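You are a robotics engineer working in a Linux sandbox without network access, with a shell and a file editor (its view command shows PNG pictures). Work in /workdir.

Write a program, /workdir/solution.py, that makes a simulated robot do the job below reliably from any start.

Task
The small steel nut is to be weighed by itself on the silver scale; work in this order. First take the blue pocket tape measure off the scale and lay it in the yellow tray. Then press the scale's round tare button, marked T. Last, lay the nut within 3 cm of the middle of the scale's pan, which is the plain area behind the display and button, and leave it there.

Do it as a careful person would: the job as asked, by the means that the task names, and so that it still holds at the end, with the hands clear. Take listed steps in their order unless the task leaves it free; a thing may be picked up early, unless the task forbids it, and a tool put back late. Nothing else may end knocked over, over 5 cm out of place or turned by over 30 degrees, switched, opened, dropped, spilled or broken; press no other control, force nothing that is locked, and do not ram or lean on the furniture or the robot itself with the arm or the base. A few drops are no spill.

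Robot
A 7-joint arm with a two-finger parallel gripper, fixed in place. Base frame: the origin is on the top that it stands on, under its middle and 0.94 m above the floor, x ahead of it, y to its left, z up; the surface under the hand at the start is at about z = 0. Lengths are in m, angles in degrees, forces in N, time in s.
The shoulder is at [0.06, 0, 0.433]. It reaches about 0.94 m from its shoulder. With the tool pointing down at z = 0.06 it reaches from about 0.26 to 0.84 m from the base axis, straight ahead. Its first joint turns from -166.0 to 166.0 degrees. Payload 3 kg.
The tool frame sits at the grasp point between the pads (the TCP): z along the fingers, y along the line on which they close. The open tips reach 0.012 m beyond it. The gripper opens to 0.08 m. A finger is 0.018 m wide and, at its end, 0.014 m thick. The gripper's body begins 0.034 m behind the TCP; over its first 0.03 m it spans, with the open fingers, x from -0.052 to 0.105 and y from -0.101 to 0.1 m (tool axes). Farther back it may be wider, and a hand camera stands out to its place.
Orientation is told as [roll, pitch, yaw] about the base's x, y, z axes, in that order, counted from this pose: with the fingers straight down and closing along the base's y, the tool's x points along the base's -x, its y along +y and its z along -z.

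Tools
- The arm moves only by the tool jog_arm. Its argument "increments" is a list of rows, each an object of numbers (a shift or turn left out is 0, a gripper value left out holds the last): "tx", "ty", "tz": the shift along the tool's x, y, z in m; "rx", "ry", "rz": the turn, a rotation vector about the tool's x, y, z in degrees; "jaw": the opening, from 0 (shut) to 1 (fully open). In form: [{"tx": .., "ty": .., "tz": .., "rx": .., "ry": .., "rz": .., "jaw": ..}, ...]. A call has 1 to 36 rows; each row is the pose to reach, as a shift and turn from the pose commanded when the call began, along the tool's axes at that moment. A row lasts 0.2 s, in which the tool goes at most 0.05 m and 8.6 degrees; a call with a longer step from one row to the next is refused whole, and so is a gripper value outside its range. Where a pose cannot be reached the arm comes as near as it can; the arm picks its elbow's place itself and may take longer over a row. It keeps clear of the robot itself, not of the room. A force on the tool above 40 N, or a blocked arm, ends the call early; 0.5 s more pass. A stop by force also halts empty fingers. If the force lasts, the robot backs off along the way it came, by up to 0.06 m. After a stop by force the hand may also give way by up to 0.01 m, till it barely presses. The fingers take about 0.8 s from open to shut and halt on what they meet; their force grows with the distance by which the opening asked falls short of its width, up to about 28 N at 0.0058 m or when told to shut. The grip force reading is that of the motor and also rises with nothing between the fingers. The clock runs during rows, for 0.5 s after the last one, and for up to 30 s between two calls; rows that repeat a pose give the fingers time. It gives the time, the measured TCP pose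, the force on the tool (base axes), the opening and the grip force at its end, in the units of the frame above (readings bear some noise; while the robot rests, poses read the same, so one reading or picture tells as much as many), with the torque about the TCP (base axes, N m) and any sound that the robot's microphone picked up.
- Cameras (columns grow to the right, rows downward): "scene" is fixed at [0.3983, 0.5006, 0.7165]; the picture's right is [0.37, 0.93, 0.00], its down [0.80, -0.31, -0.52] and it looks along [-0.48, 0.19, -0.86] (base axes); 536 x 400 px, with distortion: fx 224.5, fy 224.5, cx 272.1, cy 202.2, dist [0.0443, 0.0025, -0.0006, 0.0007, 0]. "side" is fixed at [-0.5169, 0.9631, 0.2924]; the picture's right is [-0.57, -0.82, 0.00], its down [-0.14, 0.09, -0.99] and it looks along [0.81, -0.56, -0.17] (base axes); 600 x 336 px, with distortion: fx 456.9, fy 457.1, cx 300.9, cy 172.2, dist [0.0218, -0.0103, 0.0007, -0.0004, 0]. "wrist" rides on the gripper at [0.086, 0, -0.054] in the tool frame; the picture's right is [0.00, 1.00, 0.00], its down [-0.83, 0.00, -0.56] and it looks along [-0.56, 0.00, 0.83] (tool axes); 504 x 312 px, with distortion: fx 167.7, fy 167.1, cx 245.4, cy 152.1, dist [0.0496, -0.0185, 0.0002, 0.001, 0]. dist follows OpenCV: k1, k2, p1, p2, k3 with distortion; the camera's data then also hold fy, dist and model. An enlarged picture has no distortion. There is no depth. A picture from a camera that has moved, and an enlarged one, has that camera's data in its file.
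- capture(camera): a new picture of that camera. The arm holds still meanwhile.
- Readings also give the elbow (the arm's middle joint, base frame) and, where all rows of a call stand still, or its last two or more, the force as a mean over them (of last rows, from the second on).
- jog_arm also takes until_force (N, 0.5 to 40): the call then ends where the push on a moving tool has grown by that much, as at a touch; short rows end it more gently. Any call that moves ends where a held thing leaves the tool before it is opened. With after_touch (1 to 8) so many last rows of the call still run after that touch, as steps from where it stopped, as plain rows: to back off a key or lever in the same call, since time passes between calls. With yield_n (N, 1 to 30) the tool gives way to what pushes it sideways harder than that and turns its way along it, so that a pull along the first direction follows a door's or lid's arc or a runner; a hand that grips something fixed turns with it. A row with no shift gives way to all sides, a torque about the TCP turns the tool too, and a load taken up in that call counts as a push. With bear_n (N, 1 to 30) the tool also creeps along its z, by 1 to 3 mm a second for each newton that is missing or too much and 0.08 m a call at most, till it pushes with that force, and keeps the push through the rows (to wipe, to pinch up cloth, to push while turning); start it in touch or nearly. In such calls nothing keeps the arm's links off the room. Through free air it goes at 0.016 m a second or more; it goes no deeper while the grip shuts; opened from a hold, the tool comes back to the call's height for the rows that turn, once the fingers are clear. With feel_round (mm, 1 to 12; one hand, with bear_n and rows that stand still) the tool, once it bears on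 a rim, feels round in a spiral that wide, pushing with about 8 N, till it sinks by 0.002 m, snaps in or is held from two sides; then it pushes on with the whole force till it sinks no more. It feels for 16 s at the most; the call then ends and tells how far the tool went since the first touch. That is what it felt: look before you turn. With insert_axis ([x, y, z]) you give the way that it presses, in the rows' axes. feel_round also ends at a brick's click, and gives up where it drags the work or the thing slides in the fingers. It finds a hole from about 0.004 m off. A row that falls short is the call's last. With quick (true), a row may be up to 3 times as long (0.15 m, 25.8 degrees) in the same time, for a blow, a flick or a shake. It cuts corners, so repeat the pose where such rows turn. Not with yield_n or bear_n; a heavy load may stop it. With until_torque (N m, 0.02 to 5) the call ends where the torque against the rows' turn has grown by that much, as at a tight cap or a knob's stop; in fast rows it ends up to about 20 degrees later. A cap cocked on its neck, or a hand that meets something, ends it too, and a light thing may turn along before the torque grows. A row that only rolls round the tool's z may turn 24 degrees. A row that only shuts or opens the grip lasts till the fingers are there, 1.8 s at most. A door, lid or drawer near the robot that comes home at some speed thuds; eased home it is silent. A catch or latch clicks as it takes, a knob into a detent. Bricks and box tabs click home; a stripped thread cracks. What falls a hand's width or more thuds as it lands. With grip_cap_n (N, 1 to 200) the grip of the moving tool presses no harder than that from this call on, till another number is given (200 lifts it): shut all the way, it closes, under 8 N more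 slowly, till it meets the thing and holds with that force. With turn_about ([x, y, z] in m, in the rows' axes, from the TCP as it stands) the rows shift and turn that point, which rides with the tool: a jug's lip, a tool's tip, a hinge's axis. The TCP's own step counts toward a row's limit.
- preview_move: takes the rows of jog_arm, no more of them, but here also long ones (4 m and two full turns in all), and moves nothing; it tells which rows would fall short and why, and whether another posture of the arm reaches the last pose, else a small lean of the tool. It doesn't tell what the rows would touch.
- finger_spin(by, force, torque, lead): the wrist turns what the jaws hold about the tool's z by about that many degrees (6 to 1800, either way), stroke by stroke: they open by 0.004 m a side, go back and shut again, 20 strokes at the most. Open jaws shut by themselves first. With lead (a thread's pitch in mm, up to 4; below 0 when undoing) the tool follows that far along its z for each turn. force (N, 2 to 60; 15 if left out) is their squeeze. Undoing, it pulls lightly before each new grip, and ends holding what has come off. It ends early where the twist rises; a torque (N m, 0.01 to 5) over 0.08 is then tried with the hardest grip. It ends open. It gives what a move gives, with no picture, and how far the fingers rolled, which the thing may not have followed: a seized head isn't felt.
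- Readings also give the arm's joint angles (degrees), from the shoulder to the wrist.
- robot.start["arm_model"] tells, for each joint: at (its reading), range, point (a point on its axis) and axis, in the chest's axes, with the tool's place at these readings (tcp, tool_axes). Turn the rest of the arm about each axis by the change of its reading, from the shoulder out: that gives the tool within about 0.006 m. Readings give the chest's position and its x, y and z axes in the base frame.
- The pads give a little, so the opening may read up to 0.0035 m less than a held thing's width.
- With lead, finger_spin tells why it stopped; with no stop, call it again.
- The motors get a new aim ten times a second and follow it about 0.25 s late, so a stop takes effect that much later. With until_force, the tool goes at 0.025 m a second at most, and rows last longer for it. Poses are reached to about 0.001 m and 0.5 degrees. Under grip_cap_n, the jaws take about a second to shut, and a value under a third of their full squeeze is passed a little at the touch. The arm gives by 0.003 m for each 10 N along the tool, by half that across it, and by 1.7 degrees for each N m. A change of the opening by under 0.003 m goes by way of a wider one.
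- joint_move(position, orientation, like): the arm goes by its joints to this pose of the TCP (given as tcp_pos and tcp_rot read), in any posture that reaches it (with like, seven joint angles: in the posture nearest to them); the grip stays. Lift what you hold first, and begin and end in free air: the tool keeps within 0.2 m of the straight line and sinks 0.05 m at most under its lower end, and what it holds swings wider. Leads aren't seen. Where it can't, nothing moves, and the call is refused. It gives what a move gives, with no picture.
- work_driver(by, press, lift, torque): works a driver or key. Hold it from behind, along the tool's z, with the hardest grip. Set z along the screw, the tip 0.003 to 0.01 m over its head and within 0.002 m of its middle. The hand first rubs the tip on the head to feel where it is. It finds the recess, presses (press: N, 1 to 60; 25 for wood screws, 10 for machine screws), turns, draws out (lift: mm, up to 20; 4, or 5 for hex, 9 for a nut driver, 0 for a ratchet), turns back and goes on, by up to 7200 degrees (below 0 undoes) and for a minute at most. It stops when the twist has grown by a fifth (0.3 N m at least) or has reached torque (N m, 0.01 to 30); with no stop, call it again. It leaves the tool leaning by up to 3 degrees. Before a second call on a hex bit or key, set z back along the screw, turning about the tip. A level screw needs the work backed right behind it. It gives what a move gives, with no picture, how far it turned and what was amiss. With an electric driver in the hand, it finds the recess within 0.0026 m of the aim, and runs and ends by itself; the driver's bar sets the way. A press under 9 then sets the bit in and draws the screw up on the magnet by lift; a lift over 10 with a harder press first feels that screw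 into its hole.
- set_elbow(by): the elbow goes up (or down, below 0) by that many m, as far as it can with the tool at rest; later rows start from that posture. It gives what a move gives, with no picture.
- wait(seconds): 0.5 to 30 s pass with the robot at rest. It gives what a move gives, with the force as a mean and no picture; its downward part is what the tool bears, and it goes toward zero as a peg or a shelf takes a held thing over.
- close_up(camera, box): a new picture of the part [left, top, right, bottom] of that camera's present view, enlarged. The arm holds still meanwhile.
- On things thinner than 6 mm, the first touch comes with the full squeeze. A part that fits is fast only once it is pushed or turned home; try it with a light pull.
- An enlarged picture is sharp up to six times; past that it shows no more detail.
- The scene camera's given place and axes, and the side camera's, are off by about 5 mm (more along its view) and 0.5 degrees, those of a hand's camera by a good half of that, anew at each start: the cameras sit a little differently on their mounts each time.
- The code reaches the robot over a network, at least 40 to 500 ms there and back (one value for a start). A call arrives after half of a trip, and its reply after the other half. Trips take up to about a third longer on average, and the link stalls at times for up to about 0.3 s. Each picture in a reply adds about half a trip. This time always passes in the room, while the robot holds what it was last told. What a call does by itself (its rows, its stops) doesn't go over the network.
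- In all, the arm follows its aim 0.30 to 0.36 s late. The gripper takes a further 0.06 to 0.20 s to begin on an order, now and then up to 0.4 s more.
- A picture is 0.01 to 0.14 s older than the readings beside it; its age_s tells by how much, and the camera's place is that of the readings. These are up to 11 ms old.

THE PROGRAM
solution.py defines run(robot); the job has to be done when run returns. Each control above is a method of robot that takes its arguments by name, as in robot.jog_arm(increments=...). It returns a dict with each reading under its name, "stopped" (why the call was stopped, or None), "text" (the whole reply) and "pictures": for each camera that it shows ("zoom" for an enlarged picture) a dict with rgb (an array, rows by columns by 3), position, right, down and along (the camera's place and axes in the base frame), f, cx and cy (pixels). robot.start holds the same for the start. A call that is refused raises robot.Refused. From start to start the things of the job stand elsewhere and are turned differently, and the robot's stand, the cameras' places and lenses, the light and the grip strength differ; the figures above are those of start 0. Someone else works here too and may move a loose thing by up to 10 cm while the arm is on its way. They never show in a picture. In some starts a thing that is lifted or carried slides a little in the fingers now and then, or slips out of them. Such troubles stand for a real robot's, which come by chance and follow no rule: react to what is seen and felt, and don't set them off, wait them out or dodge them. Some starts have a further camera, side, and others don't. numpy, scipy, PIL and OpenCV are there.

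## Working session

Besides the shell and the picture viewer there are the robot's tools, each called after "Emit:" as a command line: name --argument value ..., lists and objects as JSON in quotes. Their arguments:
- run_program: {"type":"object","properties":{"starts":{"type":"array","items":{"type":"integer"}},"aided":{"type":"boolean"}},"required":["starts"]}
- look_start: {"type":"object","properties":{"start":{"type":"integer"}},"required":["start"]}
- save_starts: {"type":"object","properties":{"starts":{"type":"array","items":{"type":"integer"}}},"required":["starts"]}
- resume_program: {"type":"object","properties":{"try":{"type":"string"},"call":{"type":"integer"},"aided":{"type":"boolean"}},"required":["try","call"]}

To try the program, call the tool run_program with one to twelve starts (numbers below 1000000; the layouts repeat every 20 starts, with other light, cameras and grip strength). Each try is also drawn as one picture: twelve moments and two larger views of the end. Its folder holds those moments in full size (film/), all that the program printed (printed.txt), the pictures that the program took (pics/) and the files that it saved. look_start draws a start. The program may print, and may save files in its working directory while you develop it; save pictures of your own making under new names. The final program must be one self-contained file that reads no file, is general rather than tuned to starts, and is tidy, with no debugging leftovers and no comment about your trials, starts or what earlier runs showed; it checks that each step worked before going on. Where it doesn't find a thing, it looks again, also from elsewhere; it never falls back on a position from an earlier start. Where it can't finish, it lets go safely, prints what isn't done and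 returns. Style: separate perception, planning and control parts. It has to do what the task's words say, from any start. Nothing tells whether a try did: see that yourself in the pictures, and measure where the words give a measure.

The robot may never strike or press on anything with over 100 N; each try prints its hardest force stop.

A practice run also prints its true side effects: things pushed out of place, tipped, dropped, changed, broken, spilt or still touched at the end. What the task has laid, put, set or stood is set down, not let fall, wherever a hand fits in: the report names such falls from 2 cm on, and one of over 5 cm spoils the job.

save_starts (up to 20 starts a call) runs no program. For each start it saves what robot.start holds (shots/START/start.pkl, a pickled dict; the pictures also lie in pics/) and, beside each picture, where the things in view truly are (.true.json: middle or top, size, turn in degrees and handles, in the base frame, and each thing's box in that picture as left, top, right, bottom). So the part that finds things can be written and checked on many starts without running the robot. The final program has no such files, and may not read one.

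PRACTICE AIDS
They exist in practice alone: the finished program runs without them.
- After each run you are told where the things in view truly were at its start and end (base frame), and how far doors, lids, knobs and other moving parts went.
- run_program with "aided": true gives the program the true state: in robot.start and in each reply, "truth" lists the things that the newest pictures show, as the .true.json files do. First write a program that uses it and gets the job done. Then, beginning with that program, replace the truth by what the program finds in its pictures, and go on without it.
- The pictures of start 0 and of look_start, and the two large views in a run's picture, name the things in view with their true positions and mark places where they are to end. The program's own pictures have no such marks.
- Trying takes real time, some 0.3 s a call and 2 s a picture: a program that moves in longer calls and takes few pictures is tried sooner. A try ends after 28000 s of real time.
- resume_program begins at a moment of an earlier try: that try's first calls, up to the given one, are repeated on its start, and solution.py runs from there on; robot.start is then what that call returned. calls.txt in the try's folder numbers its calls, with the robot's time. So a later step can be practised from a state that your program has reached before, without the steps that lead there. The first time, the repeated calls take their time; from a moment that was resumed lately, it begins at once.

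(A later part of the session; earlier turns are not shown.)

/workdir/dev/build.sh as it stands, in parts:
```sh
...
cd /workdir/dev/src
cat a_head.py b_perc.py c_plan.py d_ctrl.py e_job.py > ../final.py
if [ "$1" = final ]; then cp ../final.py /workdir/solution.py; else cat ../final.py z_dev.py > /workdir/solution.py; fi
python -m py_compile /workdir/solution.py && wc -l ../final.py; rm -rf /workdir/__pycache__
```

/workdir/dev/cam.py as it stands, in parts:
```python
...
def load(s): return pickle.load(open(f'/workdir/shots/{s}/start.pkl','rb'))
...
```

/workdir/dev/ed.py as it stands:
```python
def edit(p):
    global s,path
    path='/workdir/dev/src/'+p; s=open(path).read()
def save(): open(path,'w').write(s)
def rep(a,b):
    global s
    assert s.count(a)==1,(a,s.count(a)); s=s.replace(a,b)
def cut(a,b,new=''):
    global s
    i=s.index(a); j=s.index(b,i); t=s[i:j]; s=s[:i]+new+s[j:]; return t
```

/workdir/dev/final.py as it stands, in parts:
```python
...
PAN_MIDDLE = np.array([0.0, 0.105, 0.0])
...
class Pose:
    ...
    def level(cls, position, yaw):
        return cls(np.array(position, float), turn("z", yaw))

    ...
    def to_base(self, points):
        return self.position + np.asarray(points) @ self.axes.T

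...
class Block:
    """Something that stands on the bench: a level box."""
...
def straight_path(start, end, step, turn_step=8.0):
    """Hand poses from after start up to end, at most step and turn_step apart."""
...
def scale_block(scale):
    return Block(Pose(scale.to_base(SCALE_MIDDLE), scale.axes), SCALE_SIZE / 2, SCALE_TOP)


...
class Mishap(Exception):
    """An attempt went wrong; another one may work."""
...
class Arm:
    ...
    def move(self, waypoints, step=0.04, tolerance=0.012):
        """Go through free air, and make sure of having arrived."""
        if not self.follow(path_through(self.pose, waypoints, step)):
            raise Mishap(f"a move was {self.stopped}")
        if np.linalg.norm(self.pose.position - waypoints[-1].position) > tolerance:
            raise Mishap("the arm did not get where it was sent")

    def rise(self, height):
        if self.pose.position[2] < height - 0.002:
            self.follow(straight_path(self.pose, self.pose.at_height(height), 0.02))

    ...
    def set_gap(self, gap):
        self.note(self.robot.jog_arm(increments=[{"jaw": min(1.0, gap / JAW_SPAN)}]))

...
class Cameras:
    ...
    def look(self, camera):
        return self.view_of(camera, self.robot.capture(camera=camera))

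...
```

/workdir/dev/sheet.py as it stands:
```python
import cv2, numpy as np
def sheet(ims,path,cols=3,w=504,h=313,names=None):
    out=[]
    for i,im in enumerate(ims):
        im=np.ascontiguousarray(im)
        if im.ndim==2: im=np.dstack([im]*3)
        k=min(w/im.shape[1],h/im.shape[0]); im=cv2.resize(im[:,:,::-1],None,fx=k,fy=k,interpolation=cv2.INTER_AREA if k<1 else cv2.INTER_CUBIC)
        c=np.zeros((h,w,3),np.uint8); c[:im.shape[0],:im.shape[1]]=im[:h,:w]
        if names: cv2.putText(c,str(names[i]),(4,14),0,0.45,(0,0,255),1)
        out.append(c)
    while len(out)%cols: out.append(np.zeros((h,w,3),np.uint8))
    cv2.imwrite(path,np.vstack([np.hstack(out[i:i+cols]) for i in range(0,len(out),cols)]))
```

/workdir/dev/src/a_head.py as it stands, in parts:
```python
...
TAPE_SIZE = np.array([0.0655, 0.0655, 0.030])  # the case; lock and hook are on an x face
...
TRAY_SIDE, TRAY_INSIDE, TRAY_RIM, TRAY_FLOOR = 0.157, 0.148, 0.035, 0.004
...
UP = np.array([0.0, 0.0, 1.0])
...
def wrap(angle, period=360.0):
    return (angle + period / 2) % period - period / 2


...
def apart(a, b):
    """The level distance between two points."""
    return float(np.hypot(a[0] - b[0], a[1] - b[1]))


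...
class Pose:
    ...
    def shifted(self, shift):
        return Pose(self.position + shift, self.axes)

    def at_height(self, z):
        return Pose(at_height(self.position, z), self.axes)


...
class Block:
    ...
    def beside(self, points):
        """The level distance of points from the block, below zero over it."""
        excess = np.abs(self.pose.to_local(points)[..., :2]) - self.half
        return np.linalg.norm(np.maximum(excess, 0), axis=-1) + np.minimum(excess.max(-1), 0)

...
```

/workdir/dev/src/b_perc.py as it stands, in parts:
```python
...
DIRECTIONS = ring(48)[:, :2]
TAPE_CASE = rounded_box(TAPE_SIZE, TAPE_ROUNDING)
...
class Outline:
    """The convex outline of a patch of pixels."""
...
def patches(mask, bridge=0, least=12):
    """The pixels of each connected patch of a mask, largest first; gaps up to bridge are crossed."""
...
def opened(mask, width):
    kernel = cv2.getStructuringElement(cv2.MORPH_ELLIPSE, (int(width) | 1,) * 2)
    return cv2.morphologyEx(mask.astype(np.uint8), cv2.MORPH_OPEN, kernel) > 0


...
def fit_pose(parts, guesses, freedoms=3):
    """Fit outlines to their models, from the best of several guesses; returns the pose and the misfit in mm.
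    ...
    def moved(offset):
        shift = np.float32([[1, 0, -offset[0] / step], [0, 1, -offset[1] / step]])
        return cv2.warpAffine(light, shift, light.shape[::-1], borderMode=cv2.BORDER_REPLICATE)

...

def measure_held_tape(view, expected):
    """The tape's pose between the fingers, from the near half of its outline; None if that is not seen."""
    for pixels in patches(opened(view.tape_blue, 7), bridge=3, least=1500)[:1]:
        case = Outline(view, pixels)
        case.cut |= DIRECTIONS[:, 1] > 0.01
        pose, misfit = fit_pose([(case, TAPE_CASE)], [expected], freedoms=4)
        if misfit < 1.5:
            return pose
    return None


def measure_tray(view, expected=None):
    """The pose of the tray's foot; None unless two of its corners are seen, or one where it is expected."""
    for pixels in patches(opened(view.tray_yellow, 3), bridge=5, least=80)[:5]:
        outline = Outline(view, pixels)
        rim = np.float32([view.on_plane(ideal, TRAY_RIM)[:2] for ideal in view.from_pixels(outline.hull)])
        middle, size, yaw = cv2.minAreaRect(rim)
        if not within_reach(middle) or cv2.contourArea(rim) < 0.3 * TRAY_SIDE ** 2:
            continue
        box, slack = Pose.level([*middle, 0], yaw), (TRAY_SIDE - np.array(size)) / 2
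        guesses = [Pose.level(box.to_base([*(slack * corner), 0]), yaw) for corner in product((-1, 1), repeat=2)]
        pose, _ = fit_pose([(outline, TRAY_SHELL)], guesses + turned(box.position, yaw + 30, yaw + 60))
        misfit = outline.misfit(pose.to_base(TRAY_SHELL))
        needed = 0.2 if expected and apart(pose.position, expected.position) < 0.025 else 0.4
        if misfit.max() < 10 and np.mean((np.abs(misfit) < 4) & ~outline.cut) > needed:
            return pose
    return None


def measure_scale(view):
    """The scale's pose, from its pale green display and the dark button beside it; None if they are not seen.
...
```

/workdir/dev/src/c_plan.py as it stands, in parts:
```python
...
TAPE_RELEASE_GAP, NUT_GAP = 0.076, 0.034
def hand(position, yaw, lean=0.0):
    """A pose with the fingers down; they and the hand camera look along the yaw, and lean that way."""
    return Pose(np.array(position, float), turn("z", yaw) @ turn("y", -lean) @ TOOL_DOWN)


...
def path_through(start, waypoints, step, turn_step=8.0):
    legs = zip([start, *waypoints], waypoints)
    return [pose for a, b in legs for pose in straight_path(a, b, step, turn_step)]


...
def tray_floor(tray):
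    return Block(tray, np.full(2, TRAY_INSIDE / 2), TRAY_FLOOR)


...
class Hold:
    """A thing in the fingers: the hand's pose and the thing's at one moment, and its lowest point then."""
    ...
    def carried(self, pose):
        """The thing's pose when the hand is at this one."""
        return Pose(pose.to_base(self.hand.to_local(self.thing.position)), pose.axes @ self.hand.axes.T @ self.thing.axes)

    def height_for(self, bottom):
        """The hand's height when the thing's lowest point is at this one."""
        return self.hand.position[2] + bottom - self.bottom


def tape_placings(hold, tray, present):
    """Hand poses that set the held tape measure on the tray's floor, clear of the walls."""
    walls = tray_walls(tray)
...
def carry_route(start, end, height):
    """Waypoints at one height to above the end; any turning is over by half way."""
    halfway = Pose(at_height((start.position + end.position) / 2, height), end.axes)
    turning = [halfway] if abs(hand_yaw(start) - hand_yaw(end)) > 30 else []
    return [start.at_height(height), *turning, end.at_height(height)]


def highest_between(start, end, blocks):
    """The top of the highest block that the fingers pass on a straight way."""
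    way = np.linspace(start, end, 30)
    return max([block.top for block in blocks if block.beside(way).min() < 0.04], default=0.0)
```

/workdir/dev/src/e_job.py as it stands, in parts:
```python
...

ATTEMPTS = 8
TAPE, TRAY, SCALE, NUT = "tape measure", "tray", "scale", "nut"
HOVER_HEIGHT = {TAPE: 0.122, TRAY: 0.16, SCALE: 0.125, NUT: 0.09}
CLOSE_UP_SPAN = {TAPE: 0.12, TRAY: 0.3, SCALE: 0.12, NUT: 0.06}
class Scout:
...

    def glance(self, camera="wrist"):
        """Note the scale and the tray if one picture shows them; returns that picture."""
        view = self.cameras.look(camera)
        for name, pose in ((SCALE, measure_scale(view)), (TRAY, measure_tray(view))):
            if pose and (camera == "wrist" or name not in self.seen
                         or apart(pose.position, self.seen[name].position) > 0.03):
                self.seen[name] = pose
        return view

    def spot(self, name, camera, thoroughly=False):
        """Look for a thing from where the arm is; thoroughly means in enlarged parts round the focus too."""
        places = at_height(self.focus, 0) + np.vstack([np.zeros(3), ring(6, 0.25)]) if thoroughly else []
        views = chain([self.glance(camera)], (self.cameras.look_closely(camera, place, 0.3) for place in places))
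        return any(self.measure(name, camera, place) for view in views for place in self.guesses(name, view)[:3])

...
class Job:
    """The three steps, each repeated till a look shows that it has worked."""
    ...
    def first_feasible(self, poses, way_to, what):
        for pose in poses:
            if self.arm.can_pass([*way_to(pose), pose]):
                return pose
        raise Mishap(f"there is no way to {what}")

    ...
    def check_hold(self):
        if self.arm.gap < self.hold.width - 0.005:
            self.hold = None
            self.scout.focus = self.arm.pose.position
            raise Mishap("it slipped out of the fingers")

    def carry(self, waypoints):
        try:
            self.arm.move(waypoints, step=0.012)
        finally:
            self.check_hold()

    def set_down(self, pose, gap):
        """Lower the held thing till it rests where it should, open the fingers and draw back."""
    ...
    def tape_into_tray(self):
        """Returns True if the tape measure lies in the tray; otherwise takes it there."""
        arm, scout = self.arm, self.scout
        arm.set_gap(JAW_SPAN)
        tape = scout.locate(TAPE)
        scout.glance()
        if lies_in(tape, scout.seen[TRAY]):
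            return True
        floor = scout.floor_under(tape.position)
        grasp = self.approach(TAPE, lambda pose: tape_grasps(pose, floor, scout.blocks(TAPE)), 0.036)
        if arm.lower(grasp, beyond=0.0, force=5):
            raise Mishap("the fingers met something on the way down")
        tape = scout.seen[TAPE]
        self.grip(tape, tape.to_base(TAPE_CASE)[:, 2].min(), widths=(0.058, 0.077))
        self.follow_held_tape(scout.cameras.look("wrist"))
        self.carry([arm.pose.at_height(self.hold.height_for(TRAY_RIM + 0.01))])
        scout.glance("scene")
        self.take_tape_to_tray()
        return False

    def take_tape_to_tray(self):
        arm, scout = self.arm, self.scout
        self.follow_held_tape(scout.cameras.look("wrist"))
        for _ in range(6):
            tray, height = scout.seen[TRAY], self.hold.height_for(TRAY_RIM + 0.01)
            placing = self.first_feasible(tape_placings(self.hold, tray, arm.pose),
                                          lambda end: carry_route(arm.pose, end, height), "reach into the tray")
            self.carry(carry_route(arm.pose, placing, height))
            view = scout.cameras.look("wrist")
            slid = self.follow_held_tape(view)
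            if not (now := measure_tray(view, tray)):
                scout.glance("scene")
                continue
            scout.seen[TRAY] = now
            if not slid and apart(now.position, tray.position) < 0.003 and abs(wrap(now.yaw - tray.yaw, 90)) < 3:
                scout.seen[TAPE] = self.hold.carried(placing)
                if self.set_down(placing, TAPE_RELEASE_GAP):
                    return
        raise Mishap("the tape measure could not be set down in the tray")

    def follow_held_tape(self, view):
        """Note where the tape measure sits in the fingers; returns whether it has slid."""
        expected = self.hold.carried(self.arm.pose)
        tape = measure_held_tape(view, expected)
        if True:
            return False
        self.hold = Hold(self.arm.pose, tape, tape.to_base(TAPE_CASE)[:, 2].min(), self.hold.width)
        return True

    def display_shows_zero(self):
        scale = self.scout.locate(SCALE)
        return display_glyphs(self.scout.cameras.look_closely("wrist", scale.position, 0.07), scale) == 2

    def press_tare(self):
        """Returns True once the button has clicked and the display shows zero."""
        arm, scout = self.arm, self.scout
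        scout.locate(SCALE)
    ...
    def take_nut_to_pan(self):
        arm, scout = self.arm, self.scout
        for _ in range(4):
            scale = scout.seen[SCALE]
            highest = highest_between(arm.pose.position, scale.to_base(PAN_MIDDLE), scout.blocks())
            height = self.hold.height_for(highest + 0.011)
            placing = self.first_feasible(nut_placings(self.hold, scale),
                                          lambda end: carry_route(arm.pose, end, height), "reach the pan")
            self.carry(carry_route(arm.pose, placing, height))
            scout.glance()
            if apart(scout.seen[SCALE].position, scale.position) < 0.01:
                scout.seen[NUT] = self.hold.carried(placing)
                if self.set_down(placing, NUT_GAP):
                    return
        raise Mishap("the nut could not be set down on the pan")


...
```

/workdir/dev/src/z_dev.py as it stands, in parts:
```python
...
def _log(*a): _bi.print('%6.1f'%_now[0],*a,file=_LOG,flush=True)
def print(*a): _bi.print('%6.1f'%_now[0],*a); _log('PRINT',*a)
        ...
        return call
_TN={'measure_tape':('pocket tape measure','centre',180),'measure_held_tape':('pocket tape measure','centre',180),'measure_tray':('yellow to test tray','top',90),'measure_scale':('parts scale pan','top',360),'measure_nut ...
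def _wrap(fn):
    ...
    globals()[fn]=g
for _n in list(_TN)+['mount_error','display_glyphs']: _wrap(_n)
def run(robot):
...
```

```bash
cd /workdir/dev; cat > /tmp/e2.py <<'EOF'
exec(open('/workdir/dev/ed.py').read())
edit('e_job.py')
cut('''    def glance(self, camera="wrist"):''','''    def spot(''','''    def glance(self, camera="wrist"):
        """Note the scale and the tray if one picture shows them; returns that picture.

        Only the hand camera's view of the tray is exact; else it counts where a thing is new or has moved.
        """
        view = self.cameras.look(camera)
        for name, pose in ((SCALE, measure_scale(view)), (TRAY, measure_tray(view))):
            if pose and ((name, camera) == (TRAY, "wrist") or name not in self.seen
                         or apart(pose.position, self.seen[name].position) > 0.025):
                self.seen[name] = pose
        return view

''')
cut('''        self.follow_held_tape(scout.cameras.look("wrist"))
        self.carry([arm''','''    def display_shows_zero''','''        scout.glance("scene")
        self.carry_tape_to_rim()
        self.set_tape_in_tray()
        return False

    def way_into_tray(self):
        """The pose that sets the held tape measure down in the tray, and waypoints to above that."""
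        start, height = self.arm.pose, self.hold.height_for(TRAY_RIM + 0.01)
        placing = self.first_feasible(tape_placings(self.hold, self.scout.seen[TRAY], start),
                                      lambda end: carry_route(start, end, height), "reach into the tray")
        return placing, carry_route(start, placing, height)

    def carry_tape_to_rim(self):
        """Carry the tape measure up to the tray, and allow for how far it has slid down in the fingers by then."""
        def sag():
            return measure_sag(self.scout.cameras.look("wrist"), self.hold.carried(self.arm.pose))

        _, way = self.way_into_tray()
        if outside := short_of_tray(path_through(self.arm.pose, way, CARRY_STEP), self.scout.seen[TRAY]):
            before = sag()
            self.carry(outside)
            after = sag()
            if None not in (before, after) and after - before > 0.003:
                self.hold = self.hold.sagged(after - before)

    def set_tape_in_tray(self):
        scout = self.scout
        for _ in range(6):
            tray = scout.seen[TRAY]
            placing, way = self.way_into_tray()
            self.carry(way)
            if not (now := measure_tray(scout.cameras.look("wrist"), tray)):
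                scout.glance("scene")
                continue
            scout.seen[TRAY] = now
            if apart(now.position, tray.position) < 0.003 and abs(wrap(now.yaw - tray.yaw, 90)) < 3:
                scout.seen[TAPE] = self.hold.carried(placing)
                if self.set_down(placing, TAPE_RELEASE_GAP):
                    return
        raise Mishap("the tape measure could not be set down in the tray")

''')
rep("self.arm.move(waypoints, step=0.012)","self.arm.move(waypoints, step=CARRY_STEP)")
rep("ATTEMPTS = 8\n","ATTEMPTS = 8\nCARRY_STEP = 0.012\n")
rep("            if apart(scout.seen[SCALE].position, scale.position) < 0.01:\n","            if scout.seen[SCALE] is scale:\n")
save()
edit('b_perc.py')
cut('def measure_held_tape','def measure_tray','''def measure_sag(view, expected):
    """How much lower than expected the held tape measure looks, by the near half of its outline; None if unseen."""
    for pixels in patches(opened(view.tape_blue, 7), bridge=3, least=1500)[:1]:
        case = Outline(view, pixels)
        case.cut |= DIRECTIONS[:, 1] > 0.01
        pose, misfit = fit_pose([(case, TAPE_CASE)], [expected], freedoms=4)
        if misfit < 1.5:
            return expected.position[2] - pose.position[2]
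    return None


''')
save()
edit('c_plan.py')
rep('''        return self.hand.position[2] + bottom - self.bottom
''','''        return self.hand.position[2] + bottom - self.bottom

    def sagged(self, depth):
        return Hold(self.hand, self.thing.shifted(-depth * UP), self.bottom - depth, self.width)
''')
rep('''def highest_between(''','''def short_of_tray(path, tray):
    """The poses of a path at which the held tape measure is still clear of the tray's walls."""
    return [pose for pose in path if tray_floor(tray).beside(pose.position) > TAPE_SIZE[0]]


def highest_between(''')
save()
edit('a_head.py')
rep("self.axes)\n\n\n\n@dataclass","self.axes)\n\n\n@dataclass")
save()
edit('z_dev.py')
rep("'measure_held_tape':('pocket tape measure','centre',180),","")
rep("['mount_error','display_glyphs']","['mount_error','display_glyphs','measure_sag']")
save()
EOF
python /tmp/e2.py; ./build.sh; grep -n "hold.hand" src/e_job.py; python - <<'EOF'
import pickle
r=pickle.load(open('/workdir/runs/019_start161/rec.pkl','rb'))
print(r[10][4]['pocket tape measure']); print(r[10][4].get('nut')); print(r[10][4].get('yellow tray'))
EOF
```

```text
1229 ../final.py
232:                self.carry(carry_route(arm.pose, self.hold.hand, max(arm.pose.position[2], self.hold.hand.position[2])))
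{'name': 'pocket tape measure', 'centre': [0.441, 0.643, 0.034], 'size': [0.077, 0.066, 0.031], 'yaw': -135.0, 'tilt': 0, 'foot_top_z': [0.018, 0.049]}
{'name': 'nut', 'centre': [0.269, 0.622, 0.004], 'size': [0.019, 0.016, 0.008], 'yaw': -135.0, 'tilt': 0, 'foot_top_z': [0.0, 0.008]}
{'name': 'yellow tray', 'centre': [0.19, 0.259, 0.018], 'size': [0.16, 0.16, 0.035], 'yaw': -171.0, 'tilt': 0, 'foot_top_z': [0.0, 0.035]}
```

```bash
cd /workdir/dev; cat > src/z_stress.py <<'EOF'

# ---- stress hook (development only): let things go over an edge
_carry=Job.carry; _done=set()
def _stress_carry(self, waypoints):
    arm=self.arm; rng=np.random.default_rng(int(abs(arm.robot.start['pictures']['wrist']['f'])*1000))
    dt,dn=rng.uniform(-0.022,0.028),rng.uniform(-0.004,0.006)
    kind=TAPE if self.hold.width>0.05 else NUT
    if kind not in _done:
        if kind==TAPE:
            t=_T['yellow to test tray']; blk=Block(Pose.level(t['top'],t['yaw']),np.full(2,0.077),0.035); d=dt
        else:
            t=_T['parts scale pan']; p=Pose.level(t['top'],t['yaw']); blk=scale_block(Pose(p.to_base(-PAN_MIDDLE),p.axes)); d=dn
        for i,w in enumerate(waypoints):
            for pose in straight_path(([arm.pose]+waypoints)[i],w,0.001):
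                if blk.beside(self.hold.carried(pose).position)<d:
                    _done.add(kind); _log('STRESS',kind,d)
                    _carry(self,waypoints[:i]+[pose])
                    arm.set_gap(arm.gap+0.012); arm.rise(0.11); arm.set_gap(0)
                    self.check_hold()
    _carry(self,waypoints)
Job.carry=_stress_carry
EOF
cat > build.sh <<'EOF'
#!/bin/bash
cd /workdir/dev/src
cat a_head.py b_perc.py c_plan.py d_ctrl.py e_job.py > ../final.py
if [ "$1" = final ]; then cp ../final.py /workdir/solution.py
elif [ "$1" = stress ]; then cat ../final.py z_dev.py z_stress.py > /workdir/solution.py
else cat ../final.py z_dev.py > /workdir/solution.py; fi
python -m py_compile /workdir/solution.py && wc -l ../final.py; rm -rf /workdir/__pycache__
EOF
./build.sh stress; python - <<'EOF'
import pickle
r=pickle.load(open('/workdir/runs/019_start161/rec.pkl','rb'))
print(r[10][4]['parts scale pan'],r[10][4]['parts scale'],r[10][4]['yellow to test tray'])
EOF
```

```text
1229 ../final.py
{'name': 'parts scale pan', 'top': [0.444, 0.645, 0.018], 'size': [0.146, 0.14], 'yaw': -135.0} {'name': 'parts scale', 'centre': [0.431, 0.658, 0.009], 'size': [0.17, 0.22, 0.018], 'yaw': -135.0, 'tilt': 0, 'foot_top_z': [0.0, 0.018]} {'name': 'yellow to test tray', 'top': [0.19, 0.259, 0.002], 'size': [0.148, 0.148], 'yaw': -171.0}
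```

Emit:
run_program --starts '[169,170,171,172,173,174,175,176]' --aided true

```text
start 169: the program ran to its end; ended at 237 s after 166 calls; force stops 0; side effects: none; picture: runs/020_start169/film.png
truly, at the start (base frame, m): pocket tape measure middle [0.405, 0.679, 0.034], turned -135.0 degrees; yellow to test tray top [0.115, 0.482, 0.002], turned 160.0 degrees; parts scale tare button middle [0.296, 0.715, 0.019], slid to -0.0 (shut 0.0, open 0.002); nut middle [0.233, 0.658, 0.004], turned -135.0 degrees; parts scale pan top [0.408, 0.68, 0.018], turned -135.0 degrees; yellow tray middle [0.115, 0.482, 0.018], turned 160.0 degrees
truly, at the end (base frame, m): pocket tape measure middle [0.108, 0.477, 0.02], turned -134.0 degrees; yellow to test tray top [0.115, 0.482, 0.002], turned 160.0 degrees; parts scale tare button middle [0.296, 0.715, 0.019], slid to -0.0 (shut 0.0, open 0.002); nut middle [0.409, 0.68, 0.022], turned 63.0 degrees; parts scale pan top [0.408, 0.68, 0.018], turned -135.0 degrees; yellow tray middle [0.115, 0.482, 0.018], turned 160.0 degrees; work glove middle [0.414, 0.465, 0.011]; parts scale middle [0.396, 0.693, 0.009], turned -135.0 degrees; paper towel roll middle [0.445, 0.24, 0.105], turned -135.0 degrees; pull-out desk tray middle [0.396, 0.608, -0.099], slid to 0.0 (shut 0.0, open 0.25)
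truly, parts that move: parts scale tare button slides from 0 (shut) to 2 (open) mm: -0 at the start, -0 to 2 on the way, -0 at the end; pull-out desk tray slides from 0 (shut) to 250 (open) mm: 0 at the start, 0 to 0 on the way, 0 at the end; laptop lid turns from 0 (shut) to 125 (open) degrees: 96 at the start, 96 to 96 on the way, 96 at the end
  50.6 Trying again to lay the tape measure in the tray: it slipped out of the fingers.
  85.2 Trying again to lay the tape measure in the tray: it slipped out of the fingers.
 181.0 Trying again to lay the nut on the middle of the pan: it slipped out of the fingers.
 230.8 Done: the tape measure is in the tray, the scale is tared, and the nut lies on its pan.
 237.1 calls 166 pics 61 previews 14 real 303 cpu 13

start 170: the program ran to its end; ended at 192 s after 145 calls; force stops 0; side effects: pocket tape measure was let fall 3 cm into its place; picture: runs/020_start170/film.png
truly, at the start (base frame, m): pocket tape measure middle [0.406, 0.608, 0.034], turned -135.0 degrees; yellow to test tray top [0.019, 0.366, 0.002], turned -153.0 degrees; parts scale tare button middle [0.296, 0.644, 0.019], slid to -0.0 (shut 0.0, open 0.002); nut middle [0.233, 0.587, 0.004], turned -135.0 degrees; parts scale pan top [0.409, 0.61, 0.018], turned -135.0 degrees; yellow tray middle [0.019, 0.366, 0.018], turned -153.0 degrees; work glove middle [0.414, 0.395, 0.011]; paper towel roll middle [0.445, 0.169, 0.105], turned -135.0 degrees; parts scale middle [0.396, 0.622, 0.009], turned -135.0 degrees
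truly, at the end (base frame, m): pocket tape measure middle [0.04, 0.38, 0.02], turned -154.0 degrees; yellow to test tray top [0.02, 0.366, 0.002], turned -153.0 degrees; parts scale tare button middle [0.296, 0.644, 0.019], slid to -0.0 (shut 0.0, open 0.002); nut middle [0.275, 0.613, 0.004], turned 18.0 degrees; parts scale pan top [0.409, 0.61, 0.018], turned -135.0 degrees; parts scale middle [0.396, 0.622, 0.009], turned -135.0 degrees; work glove middle [0.414, 0.395, 0.011]; pull-out desk tray middle [0.397, 0.537, -0.099], slid to 0.0 (shut 0.0, open 0.25); yellow tray middle [0.02, 0.366, 0.018], turned -153.0 degrees; laptop lid middle [0.675, 0.687, 0.159], turned to 96.0 degrees (shut 0.0, open 125.0)
truly, parts that move: parts scale tare button slides from 0 (shut) to 2 (open) mm: -0 at the start, -0 to 2 on the way, -0 at the end; pull-out desk tray slides from 0 (shut) to 250 (open) mm: 0 at the start, 0 to 0 on the way, 0 at the end; laptop lid turns from 0 (shut) to 125 (open) degrees: 96 at the start, 96 to 96 on the way, 96 at the end
  54.2 Trying again to lay the tape measure in the tray: it slipped out of the fingers.
 130.5 Trying again to lay the nut on the middle of the pan: it slipped out of the fingers.
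 147.3 Trying again to lay the nut on the middle of the pan: there is no way to reach the nut.
 153.4 Trying again to lay the nut on the middle of the pan: there is no way to reach the nut.
 159.5 Trying again to lay the nut on the middle of the pan: there is no way to reach the nut.
 165.6 Trying again to lay the nut on the middle of the pan: there is no way to reach the nut.
 171.7 Trying again to lay the nut on the middle of the pan: there is no way to reach the nut.
 177.8 Trying again to lay the nut on the middle of the pan: there is no way to reach the nut.
 184.0 Trying again to lay the nut on the middle of the pan: there is no way to reach the nut.
 187.8 Stopped: too many attempts. Not done: lay the nut on the middle of the pan; check that the tape measure is still in the tray.
 191.7 calls 145 pics 48 previews 6 real 237 cpu 12

start 171: the program ran to its end; ended at 198 s after 126 calls; force stops 0; side effects: pocket tape measure was let fall 3 cm into its place; picture: runs/020_start171/film.png
truly, at the start (base frame, m): pocket tape measure middle [0.717, 0.193, 0.034], turned 180.0 degrees; yellow to test tray top [0.214, 0.297, 0.002], turned -26.0 degrees; parts scale tare button middle [0.665, 0.296, 0.019], slid to -0.0 (shut 0.0, open 0.002); nut middle [0.58, 0.3, 0.004], turned 180.0 degrees; parts scale pan top [0.72, 0.192, 0.018], turned 180.0 degrees; paper towel roll middle [0.434, -0.146, 0.105], turned 180.0 degrees; long cardboard box middle [0.505, -0.31, 0.068], turned 172.0 degrees; work glove middle [0.572, 0.036, 0.011]; laptop lead middle [0.646, -0.192, 0.005]; laptop power supply middle [0.22, -0.19, 0.014], turned 180.0 degrees; right monitor screen middle [0.589, -0.458, 0.402], turned to 2.9 degrees (shut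 -4.0, open 14.0); right monitor middle [0.586, -0.482, 0.172], turned 173.0 degrees
truly, at the end (base frame, m): pocket tape measure middle [0.238, 0.292, 0.02], turned 152.0 degrees; yellow to test tray top [0.214, 0.297, 0.002], turned -26.0 degrees; parts scale tare button middle [0.665, 0.296, 0.019], slid to -0.0 (shut 0.0, open 0.002); nut middle [0.722, 0.194, 0.022], turned 16.0 degrees; parts scale pan top [0.72, 0.192, 0.018], turned 180.0 degrees; yellow tray middle [0.214, 0.297, 0.018], turned -26.0 degrees
truly, parts that move: parts scale tare button slides from 0 (shut) to 2 (open) mm: -0 at the start, -0 to 2 on the way, -0 at the end; right monitor screen turns from -4 (shut) to 14 (open) degrees: 2.9 at the start, 2.9 to 2.9 on the way, 2.9 at the end; laptop lid turns from 0 (shut) to 125 (open) degrees: 96 at the start, 96 to 96 on the way, 96 at the end
  61.1 Trying again to lay the tape measure in the tray: it slipped out of the fingers.
 136.5 Trying again to lay the nut on the middle of the pan: it slipped out of the fingers.
 192.7 Done: the tape measure is in the tray, the scale is tared, and the nut lies on its pan.
 198.1 calls 126 pics 46 previews 8 real 246 cpu 10

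start 172: the program ran to its end; ended at 194 s after 151 calls; force stops 0; side effects: none; picture: runs/020_start172/film.png
truly, at the start (base frame, m): pocket tape measure middle [0.405, 0.608, 0.034], turned -135.0 degrees; yellow to test tray top [0.073, 0.349, 0.002], turned 161.0 degrees; parts scale tare button middle [0.296, 0.644, 0.019], slid to -0.0 (shut 0.0, open 0.002); nut middle [0.233, 0.587, 0.004], turned -135.0 degrees; parts scale pan top [0.408, 0.61, 0.018], turned -135.0 degrees; yellow tray middle [0.073, 0.349, 0.018], turned 161.0 degrees
truly, at the end (base frame, m): pocket tape measure middle [0.057, 0.374, 0.02], turned -158.0 degrees; parts scale tare button middle [0.296, 0.644, 0.019], slid to -0.0 (shut 0.0, open 0.002); nut middle [0.296, 0.586, 0.004], turned -175.0 degrees; parts scale pan top [0.408, 0.61, 0.018], turned -135.0 degrees; parts scale middle [0.396, 0.623, 0.009], turned -135.0 degrees; work glove middle [0.414, 0.395, 0.011]; yellow tray middle [0.072, 0.349, 0.018], turned 161.0 degrees; laptop lid middle [0.674, 0.687, 0.159], turned to 96.0 degrees (shut 0.0, open 125.0)
truly, parts that move: parts scale tare button slides from 0 (shut) to 2 (open) mm: -0 at the start, -0 to 2 on the way, -0 at the end; laptop lid turns from 0 (shut) to 125 (open) degrees: 96 at the start, 96 to 96 on the way, 96 at the end
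  57.0 Trying again to lay the tape measure in the tray: it slipped out of the fingers.
 132.6 Trying again to lay the nut on the middle of the pan: it slipped out of the fingers.
 149.7 Trying again to lay the nut on the middle of the pan: there is no way to reach the nut.
 155.9 Trying again to lay the nut on the middle of the pan: there is no way to reach the nut.
 162.0 Trying again to lay the nut on the middle of the pan: there is no way to reach the nut.
 168.1 Trying again to lay the nut on the middle of the pan: there is no way to reach the nut.
 174.2 Trying again to lay the nut on the middle of the pan: there is no way to reach the nut.
 180.4 Trying again to lay the nut on the middle of the pan: there is no way to reach the nut.
 186.5 Trying again to lay the nut on the middle of the pan: there is no way to reach the nut.
 190.3 Stopped: too many attempts. Not done: lay the nut on the middle of the pan; check that the tape measure is still in the tray.
 194.2 calls 151 pics 52 previews 6 real 242 cpu 12

start 173: the program ran to its end; ended at 261 s after 202 calls; force stops 0; side effects: nut was let fall 2 cm into its place; picture: runs/020_start173/film.png
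truly, at the start (base frame, m): pocket tape measure middle [0.37, 0.643, 0.034], turned -135.0 degrees; yellow to test tray top [0.014, 0.354, 0.002], turned 0.0 degrees; parts scale tare button middle [0.261, 0.68, 0.019], slid to -0.0 (shut 0.0, open 0.002); nut middle [0.198, 0.622, 0.004], turned -135.0 degrees; parts scale pan top [0.373, 0.645, 0.018], turned -135.0 degrees; paper towel roll middle [0.41, 0.204, 0.105], turned -135.0 degrees; work glove middle [0.378, 0.43, 0.011]; yellow tray middle [0.014, 0.354, 0.018], turned 0.0 degrees; parts scale middle [0.36, 0.658, 0.009], turned -135.0 degrees; laptop power supply middle [0.29, 0.021, 0.014], turned -135.0 degrees
truly, at the end (base frame, m): pocket tape measure middle [0.033, 0.38, 0.02], turned -160.0 degrees; yellow to test tray top [0.014, 0.354, 0.002], turned 0.0 degrees; parts scale tare button middle [0.261, 0.68, 0.019], slid to -0.0 (shut 0.0, open 0.002); nut middle [0.236, 0.603, 0.008], turned 135.0 degrees; parts scale pan top [0.373, 0.645, 0.018], turned -135.0 degrees; yellow tray middle [0.014, 0.354, 0.018], turned 0.0 degrees; work glove middle [0.378, 0.43, 0.011]; paper towel roll middle [0.41, 0.204, 0.105], turned -135.0 degrees
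truly, parts that move: parts scale tare button slides from 0 (shut) to 2 (open) mm: -0 at the start, -0 to 2 on the way, -0 at the end; laptop lid turns from 0 (shut) to 125 (open) degrees: 96 at the start, 96 to 96 on the way, 96 at the end
  68.1 Trying again to lay the tape measure in the tray: it slipped out of the fingers.
 144.8 Trying again to lay the nut on the middle of the pan: it slipped out of the fingers.
 245.1 Stopped: the nut is nowhere to be seen. Not done: lay the nut on the middle of the pan; check that the tape measure is still in the tray.
 261.1 calls 202 pics 136 previews 6 real 371 cpu 55

start 174: the program ran to its end; ended at 181 s after 137 calls; force stops 0; side effects: pocket tape measure was let fall 4 cm into its place; picture: runs/020_start174/film.png
truly, at the start (base frame, m): pocket tape measure middle [0.667, 0.193, 0.034], turned 180.0 degrees; yellow to test tray top [0.179, 0.277, 0.002], turned -73.0 degrees; parts scale tare button middle [0.615, 0.296, 0.019], slid to -0.0 (shut 0.0, open 0.002); nut middle [0.53, 0.3, 0.004], turned -180.0 degrees; parts scale pan top [0.67, 0.192, 0.018], turned 180.0 degrees; yellow tray middle [0.179, 0.277, 0.018], turned -73.0 degrees
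truly, at the end (base frame, m): pocket tape measure middle [0.218, 0.268, 0.02], turned -162.0 degrees; yellow to test tray top [0.179, 0.277, 0.002], turned -73.0 degrees; parts scale tare button middle [0.615, 0.296, 0.019], slid to -0.0 (shut 0.0, open 0.002); nut middle [0.669, 0.188, 0.022], turned -43.0 degrees; parts scale pan top [0.67, 0.192, 0.018], turned 180.0 degrees; yellow tray middle [0.179, 0.277, 0.018], turned -73.0 degrees; work glove middle [0.522, 0.037, 0.011]
truly, parts that move: parts scale tare button slides from 0 (shut) to 2 (open) mm: -0 at the start, -0 to 2 on the way, -0 at the end; laptop lid turns from 0 (shut) to 125 (open) degrees: 96 at the start, 96 to 96 on the way, 96 at the end
  63.7 Trying again to lay the tape measure in the tray: it slipped out of the fingers.
 132.8 Trying again to lay the nut on the middle of the pan: it slipped out of the fingers.
 175.3 Done: the tape measure is in the tray, the scale is tared, and the nut lies on its pan.
 181.2 calls 137 pics 50 previews 10 real 236 cpu 11

start 175: the program ran to its end; ended at 231 s after 144 calls; force stops 0; side effects: none; picture: runs/020_start175/film.png
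truly, at the start (base frame, m): pocket tape measure middle [0.37, 0.573, 0.034], turned -135.0 degrees; yellow to test tray top [0.081, 0.465, 0.002], turned -63.0 degrees; parts scale tare button middle [0.261, 0.609, 0.019], slid to -0.0 (shut 0.0, open 0.002); nut middle [0.198, 0.552, 0.004], turned -135.0 degrees; parts scale pan top [0.373, 0.574, 0.018], turned -135.0 degrees; yellow tray middle [0.081, 0.465, 0.018], turned -63.0 degrees
truly, at the end (base frame, m): pocket tape measure middle [0.113, 0.467, 0.02], turned -157.0 degrees; yellow to test tray top [0.082, 0.465, 0.002], turned -63.0 degrees; parts scale tare button middle [0.261, 0.609, 0.019], slid to -0.0 (shut 0.0, open 0.002); nut middle [0.375, 0.575, 0.022], turned 1.0 degrees; parts scale pan top [0.373, 0.574, 0.018], turned -135.0 degrees; yellow tray middle [0.082, 0.465, 0.018], turned -63.0 degrees; parts scale middle [0.36, 0.587, 0.009], turned -135.0 degrees; work glove middle [0.378, 0.359, 0.011]
truly, parts that move: parts scale tare button slides from 0 (shut) to 2 (open) mm: -0 at the start, -0 to 2 on the way, -0 at the end; laptop lid turns from 0 (shut) to 125 (open) degrees: 96 at the start, 96 to 96 on the way, 96 at the end
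  52.8 Trying again to lay the tape measure in the tray: it slipped out of the fingers.
  93.0 Trying again to lay the tape measure in the tray: it slipped out of the fingers.
 174.6 Trying again to lay the nut on the middle of the pan: it slipped out of the fingers.
 223.0 Done: the tape measure is in the tray, the scale is tared, and the nut lies on its pan.
 230.6 calls 144 pics 51 previews 10 real 272 cpu 11

start 176: the program ran to its end; ended at 214 s after 133 calls; force stops 0; side effects: none; picture: runs/020_start176/film.png
truly, at the start (base frame, m): pocket tape measure middle [0.37, 0.643, 0.034], turned -135.0 degrees; yellow to test tray top [0.012, 0.38, 0.002], turned 36.0 degrees; parts scale tare button middle [0.261, 0.68, 0.019], slid to -0.0 (shut 0.0, open 0.002); nut middle [0.198, 0.622, 0.004], turned -135.0 degrees; parts scale pan top [0.373, 0.645, 0.018], turned -135.0 degrees; yellow tray middle [0.012, 0.38, 0.018], turned 36.0 degrees; work glove middle [0.378, 0.43, 0.011]; parts scale middle [0.36, 0.658, 0.009], turned -135.0 degrees; paper towel roll middle [0.41, 0.204, 0.105], turned -135.0 degrees
truly, at the end (base frame, m): pocket tape measure middle [0.034, 0.399, 0.02], turned -140.0 degrees; yellow to test tray top [0.012, 0.38, 0.002], turned 36.0 degrees; parts scale tare button middle [0.261, 0.68, 0.019], slid to -0.0 (shut 0.0, open 0.002); nut middle [0.372, 0.647, 0.022], turned -177.0 degrees; parts scale pan top [0.373, 0.645, 0.018], turned -135.0 degrees; yellow tray middle [0.012, 0.38, 0.018], turned 36.0 degrees; work glove middle [0.378, 0.43, 0.011]; paper towel roll middle [0.41, 0.204, 0.105], turned -135.0 degrees
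truly, parts that move: parts scale tare button slides from 0 (shut) to 2 (open) mm: -0 at the start, -0 to 2 on the way, -0 at the end; laptop lid turns from 0 (shut) to 125 (open) degrees: 96 at the start, 96 to 96 on the way, 96 at the end
  72.4 Trying again to lay the tape measure in the tray: it slipped out of the fingers.
 156.0 Trying again to lay the nut on the middle of the pan: it slipped out of the fingers.
 206.9 Done: the tape measure is in the tray, the scale is tared, and the nut lies on its pan.
 214.3 calls 133 pics 51 previews 8 real 255 cpu 12
```

```bash
cd /workdir; grep -A28 "STRESS nut" runs/020_start173/log.txt | cut -c1-170; grep -A16 "STRESS nut" runs/020_start170/log.txt | cut -c1-170;  for s in 169 170 171 172 173 174 175 176; do echo == $s; grep -A40 "STRESS tape" runs/020_start$s/log.txt | grep -E "STRESS|measure_tape|PRINT" | head -5| cut -c1-150; done
```

```text
 136.2 STRESS nut 0.003335913124508141
 139.7 89 jog_arm 11 {}  [0.2637, 0.6285, 0.0423] [-0.2, 0.3, 75.3] F [0.14, -0.04, -0.39] gap 0.0159   
 141.1 90 jog_arm 1 {} {'jaw': 0.34875} [0.2639, 0.6285, 0.0423] [0.3, 0.2, 75.3] F [0.04, 0.02, -0.01] gap 0.028   
 143.2 91 jog_arm 6 {}  [0.2638, 0.6293, 0.1105] [0.3, 0.2, 75.3] F [-0.18, -0.37, -0.17] gap 0.028   
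 144.8 92 jog_arm 1 {} {'jaw': 0.0} [0.2638, 0.6292, 0.1103] [0.3, 0.2, 75.3] F [0.24, -0.16, 0.16] gap 0.0   
 144.8 PRINT Trying again to lay the nut on the middle of the pan: it slipped out of the fingers.
 146.3 93 jog_arm 3 {}  [0.2638, 0.629, 0.1252] [0.3, 0.2, 75.3] F [0.07, -0.1, -0.25] gap 0.0   
 148.3 94 jog_arm 1 {} {'jaw': 1.0} [0.2637, 0.6291, 0.1251] [0.3, 0.2, 75.3] F [-0.19, 0.08, -0.17] gap 0.0797   
 149.5 95 jog_arm 1 {} {'jaw': 1.0} [0.2637, 0.6291, 0.1251] [0.3, 0.2, 75.3] F [0.02, 0.16, -0.16] gap 0.0797   
 151.6 96 jog_arm 6 {}  [0.1993, 0.6206, 0.0902] [-0.1, 0.2, 77.0] F [0.16, 0.36, -0.2] gap 0.0797   
 151.6 97 close_up {'camera': 'wrist', 'box': [197, 113, 296, 174]}
 151.6       measure_nut None
 151.6 98 capture {'camera': 'wrist'}
 151.6       measure_scale [0.3726 0.6366 0.018 ] yaw -137.5 tilt 0.0 err [ 6.2  5.7 -0. ] -2.5 truetilt None
 151.6       measure_tray None
 157.1 99 jog_arm 15 {}  [0.156, 0.4248, 0.3581] [0.0, -0.1, 77.5] F [-0.37, -0.76, -0.17] gap 0.0797   
 157.1 100 capture {'camera': 'wrist'}
 157.1       measure_scale None
 157.1       measure_tray [0.0191 0.3481 0.    ] yaw 89.2 tilt 0.0 err [ 5.1 -5.9 -2. ] -0.8 truetilt None
 157.1 101 close_up {'camera': 'wrist', 'box': [165, 103, 327, 203]}
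 157.1 102 close_up {'camera': 'wrist', 'box': [92, 120, 244, 214]}
 157.1 103 close_up {'camera': 'wrist', 'box': [162, 165, 290, 244]}
 157.1 104 close_up {'camera': 'wrist', 'box': [226, 154, 360, 237]}
 157.1 105 close_up {'camera': 'wrist', 'box': [248, 84, 420, 190]}
 157.1 106 close_up {'camera': 'wrist', 'box': [171, 0, 391, 137]}
 157.1 107 close_up {'camera': 'wrist', 'box': [72, 25, 276, 151]}
 157.1 108 capture {'camera': 'scene'}
 157.1       measure_scale None
 157.1       measure_tray [0.0215 0.3587 0.    ] yaw 88.3 tilt 0.0 err [ 7.5  4.7 -2. ] -1.7 truetilt None
 122.2 STRESS nut 0.003335913124508141
 125.3 87 jog_arm 11 {}  [0.2987, 0.595, 0.0445] [-0.1, 0.1, 51.0] F [0.08, -0.31, -0.2] gap 0.016   
 127.1 88 jog_arm 1 {} {'jaw': 0.35} [0.2986, 0.595, 0.0445] [-0.1, 0.2, 51.0] F [-0.27, -0.07, -0.14] gap 0.0276   
 129.1 89 jog_arm 6 {}  [0.2997, 0.5935, 0.1072] [-0.1, 0.1, 51.1] F [0.16, -0.23, 0.04] gap 0.0276   
 130.5 90 jog_arm 1 {} {'jaw': 0.0} [0.2997, 0.5934, 0.1071] [-0.1, 0.1, 51.0] F [0.08, 0.05, -0.04] gap 0.0   
 130.5 PRINT Trying again to lay the nut on the middle of the pan: it slipped out of the fingers.
 131.8 91 jog_arm 3 {}  [0.3009, 0.5944, 0.1247] [-0.1, 0.1, 51.1] F [0.3, -0.27, 0.04] gap 0.0   
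 133.6 92 jog_arm 1 {} {'jaw': 1.0} [0.3009, 0.5944, 0.1246] [-0.1, 0.1, 51.1] F [0.0, -0.05, -0.1] gap 0.0806   
 134.6 93 jog_arm 1 {} {'jaw': 1.0} [0.3008, 0.5944, 0.1246] [-0.1, 0.1, 51.1] F [0.08, -0.07, 0.05] gap 0.0806   
 136.8 94 jog_arm 7 {}  [0.2335, 0.5873, 0.0918] [0.2, 0.0, 73.5] F [-0.01, 0.4, -0.47] gap 0.0806   
 136.8 95 close_up {'camera': 'wrist', 'box': [195, 112, 293, 172]}
 136.8       measure_nut None
 136.8 96 capture {'camera': 'wrist'}
 136.8       measure_scale [0.4082 0.6062 0.018 ] yaw -135.2 tilt 0.0 err [ 3.3  2.1 -0. ] -0.2 truetilt None
 136.8       measure_tray None
 136.8 97 close_up {'camera': 'wrist', 'box': [171, 142, 259, 196]}
 136.8       measure_nut None
== 169
  47.8 STRESS tape measure -0.0172748523645068
  50.6 PRINT Trying again to lay the tape measure in the tray: it slipped out of the fingers.
  57.9       measure_tape None
  62.8       measure_tape None
  62.8       measure_tape [0.2636 0.5848 0.015 ] yaw 44.5 tilt 0.0 err [-5.9 -0.9 -1. ] -0.5 truetilt 0
== 170
  46.3 STRESS tape measure -0.0172748523645068
  54.2 PRINT Trying again to lay the tape measure in the tray: it slipped out of the fingers.
  61.9       measure_tape None
  66.3       measure_tape [0.2098 0.6036 0.2042] yaw 8.6 tilt 61.2 err [-250.6 -126.6  184.2] -17.4 truetilt 0
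  71.6       measure_tape None
== 171
  51.9 STRESS tape measure -0.0172748523645068
  61.1 PRINT Trying again to lay the tape measure in the tray: it slipped out of the fingers.
  69.7       measure_tape None
  74.8       measure_tape None
  74.8       measure_tape [0.2477 0.282  0.019 ] yaw 152.3 tilt 0.0 err [-13.2   4.3  -1. ] 0.3 truetilt 0
== 172
  49.1 STRESS tape measure -0.0172748523645068
  57.0 PRINT Trying again to lay the tape measure in the tray: it slipped out of the fingers.
  64.7       measure_tape None
  69.2       measure_tape None
  69.2       measure_tape [0.0478 0.3599 0.0003] yaw 21.7 tilt 3.5 err [ 13.8   9.6 -19.7] -0.3 truetilt 0
== 173
  58.4 STRESS tape measure -0.0172748523645068
  68.1 PRINT Trying again to lay the tape measure in the tray: it slipped out of the fingers.
  76.6       measure_tape None
  81.8       measure_tape None
  81.8       measure_tape [0.026  0.3758 0.0006] yaw 20.1 tilt 1.8 err [  8.    1.5 -19.4] 0.1 truetilt 0
== 174
  56.1 STRESS tape measure -0.0172748523645068
  63.7 PRINT Trying again to lay the tape measure in the tray: it slipped out of the fingers.
  71.7       measure_tape None
  75.8       measure_tape None
  75.8       measure_tape [0.206  0.2577 0.0081] yaw 18.2 tilt 2.2 err [ 14.6   6.  -11.9] 0.2 truetilt 0
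== 175
  83.7 STRESS tape measure -0.0172748523645068
  93.0 PRINT Trying again to lay the tape measure in the tray: it slipped out of the fingers.
 100.6       measure_tape None
 105.7       measure_tape [0.118  0.4683 0.019 ] yaw 21.7 tilt 0.0 err [-5.1  0.8 -1. ] -1.3 truetilt 0
 110.9       measure_tape [0.1174 0.4681 0.019 ] yaw 26.3 tilt 0.0 err [-4.5  0.7 -1. ] 3.3 truetilt 0
== 176
  62.2 STRESS tape measure -0.0172748523645068
  72.4 PRINT Trying again to lay the tape measure in the tray: it slipped out of the fingers.
  80.9       measure_tape None
  86.4       measure_tape None
  86.4       measure_tape [0.0262 0.3939 0.0024] yaw 39.5 tilt 2.4 err [  9.2  -1.  -17.6] -0.5 truetilt 0
```

```bash
cd /workdir; grep -B3 -A1 "tilt 61.2" runs/020_start170/log.txt | cut -c1-170; grep -A45 "STRESS nut" runs/020_start170/log.txt | tail -29| cut -c1-170;  python - <<'EOF'
import sys,pickle,numpy as np
sys.path.insert(0,'/workdir/dev')
from sheet import sheet
def R(s): return {r[0]:r for r in pickle.load(open('/workdir/runs/020_start%d/rec.pkl'%s,'rb'))}
a,b=R(173),R(170)
print(a[98][4]['nut'], sorted(b))
EOF
```

```text
  66.3       measure_scale None
  66.3       measure_tray None
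  66.3 46 close_up {'camera': 'wrist', 'box': [310, 144, 394, 196]}
  66.3       measure_tape [0.2098 0.6036 0.2042] yaw 8.6 tilt 61.2 err [-250.6 -126.6  184.2] -17.4 truetilt 0
  71.6 47 jog_arm 14 {}  [0.2103, 0.6006, 0.1203] [-0.3, 0.2, 76.1] F [-0.18, 0.71, -0.28] gap 0.0795   
 141.8 98 jog_arm 16 {}  [0.1757, 0.3939, 0.3589] [-0.2, 0.0, 73.5] F [-0.31, -0.7, 0.1] gap 0.0806   
 141.8 99 capture {'camera': 'wrist'}
 141.8       measure_scale [0.4124 0.6081 0.018 ] yaw -132.8 tilt 0.0 err [-1.   3.7 -0. ] 2.2 truetilt None
 141.8       measure_tray [0.0225 0.3623 0.    ] yaw 117.1 tilt 0.0 err [-0.5  4.4 -2. ] 0.1 truetilt None
 141.8 100 close_up {'camera': 'wrist', 'box': [165, 104, 326, 204]}
 141.8 101 close_up {'camera': 'wrist', 'box': [193, 137, 277, 189]}
 141.8       measure_nut [0.2758 0.6108 0.004 ] yaw 17.9 tilt 0.0 err [ 0.1 -2.4 -0. ] -0.1 truetilt 0
 147.3 102 jog_arm 16 {}  [0.2767, 0.612, 0.0895] [0.1, 0.0, 70.6] F [0.38, 0.37, -0.4] gap 0.0806   
 147.3 103 close_up {'camera': 'wrist', 'box': [195, 111, 295, 173]}
 147.3       measure_nut [0.275  0.6122 0.004 ] yaw 16.5 tilt 0.0 err [-0.3 -0.8  0. ] -1.5 truetilt 0
 147.3 PRINT Trying again to lay the nut on the middle of the pan: there is no way to reach the nut.
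 148.5 104 jog_arm 1 {} {'jaw': 1.0} [0.2767, 0.6121, 0.0897] [0.1, 0.0, 70.6] F [0.12, -0.04, -0.03] gap 0.0806   
 150.1 105 jog_arm 4 {}  [0.2741, 0.6114, 0.125] [0.1, 0.0, 70.6] F [0.21, 0.06, 0.11] gap 0.0806   
 151.1 106 jog_arm 1 {} {'jaw': 1.0} [0.2741, 0.6114, 0.1249] [0.1, 0.0, 70.6] F [0.24, 0.07, 0.16] gap 0.0806   
 152.0 107 jog_arm 1 {} {'jaw': 1.0} [0.2741, 0.6114, 0.125] [0.1, 0.0, 70.6] F [-0.24, 0.02, 0.15] gap 0.0806   
 153.4 108 jog_arm 3 {}  [0.2738, 0.6124, 0.0911] [0.1, 0.0, 70.6] F [0.29, 0.67, -0.27] gap 0.0806   
 153.4 109 close_up {'camera': 'wrist', 'box': [194, 112, 293, 173]}
 153.4       measure_nut [0.275 0.612 0.004] yaw 16.6 tilt 0.0 err [-0.3 -0.9  0. ] -1.4 truetilt 0
 153.4 PRINT Trying again to lay the nut on the middle of the pan: there is no way to reach the nut.
 154.6 110 jog_arm 1 {} {'jaw': 1.0} [0.2739, 0.6124, 0.0913] [0.1, 0.0, 70.6] F [-0.03, 0.12, -0.09] gap 0.0806   
 156.2 111 jog_arm 4 {}  [0.2738, 0.6132, 0.1253] [0.1, 0.0, 70.6] F [0.05, -0.48, 0.15] gap 0.0806   
 157.2 112 jog_arm 1 {} {'jaw': 1.0} [0.2737, 0.6132, 0.1251] [0.1, 0.0, 70.6] F [-0.16, 0.07, -0.02] gap 0.0806   
 158.1 113 jog_arm 1 {} {'jaw': 1.0} [0.2737, 0.6132, 0.1251] [0.1, 0.0, 70.6] F [-0.24, -0.34, 0.32] gap 0.0806   
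 159.5 114 jog_arm 3 {}  [0.2749, 0.6131, 0.0898] [0.1, 0.0, 70.6] F [0.14, 0.2, -0.38] gap 0.0806   
 159.5 115 close_up {'camera': 'wrist', 'box': [195, 111, 294, 173]}
 159.5       measure_nut [0.2752 0.6122 0.004 ] yaw 16.5 tilt 0.0 err [-0.1 -0.8  0. ] -1.5 truetilt 0
 159.5 PRINT Trying again to lay the nut on the middle of the pan: there is no way to reach the nut.
 160.7 116 jog_arm 1 {} {'jaw': 1.0} [0.275, 0.6132, 0.09] [0.1, 0.0, 70.6] F [0.3, -0.03, 0.09] gap 0.0806   
 162.3 117 jog_arm 4 {}  [0.2763, 0.612, 0.1233] [0.1, 0.0, 70.6] F [-0.05, -0.34, -0.01] gap 0.0806   
{'name': 'nut', 'centre': [0.236, 0.603, 0.008], 'size': [0.019, 0.016, 0.008], 'yaw': 135.0, 'tilt': 90, 'foot_top_z': [-0.004, 0.02]} [1, 2, 6, 7, 9, 10, 12, 14, 16, 19, 20, 23, 25, 28, 30, 32, 42, 43, 45, 46, 48, 49, 51, 52, 54, 55, 57, 60, 62, 69, 70, 73, 76, 78, 80, 95, 96, 97, 99, 100, 101, 103, 109, 115, 121, 127, 133, 139]
```

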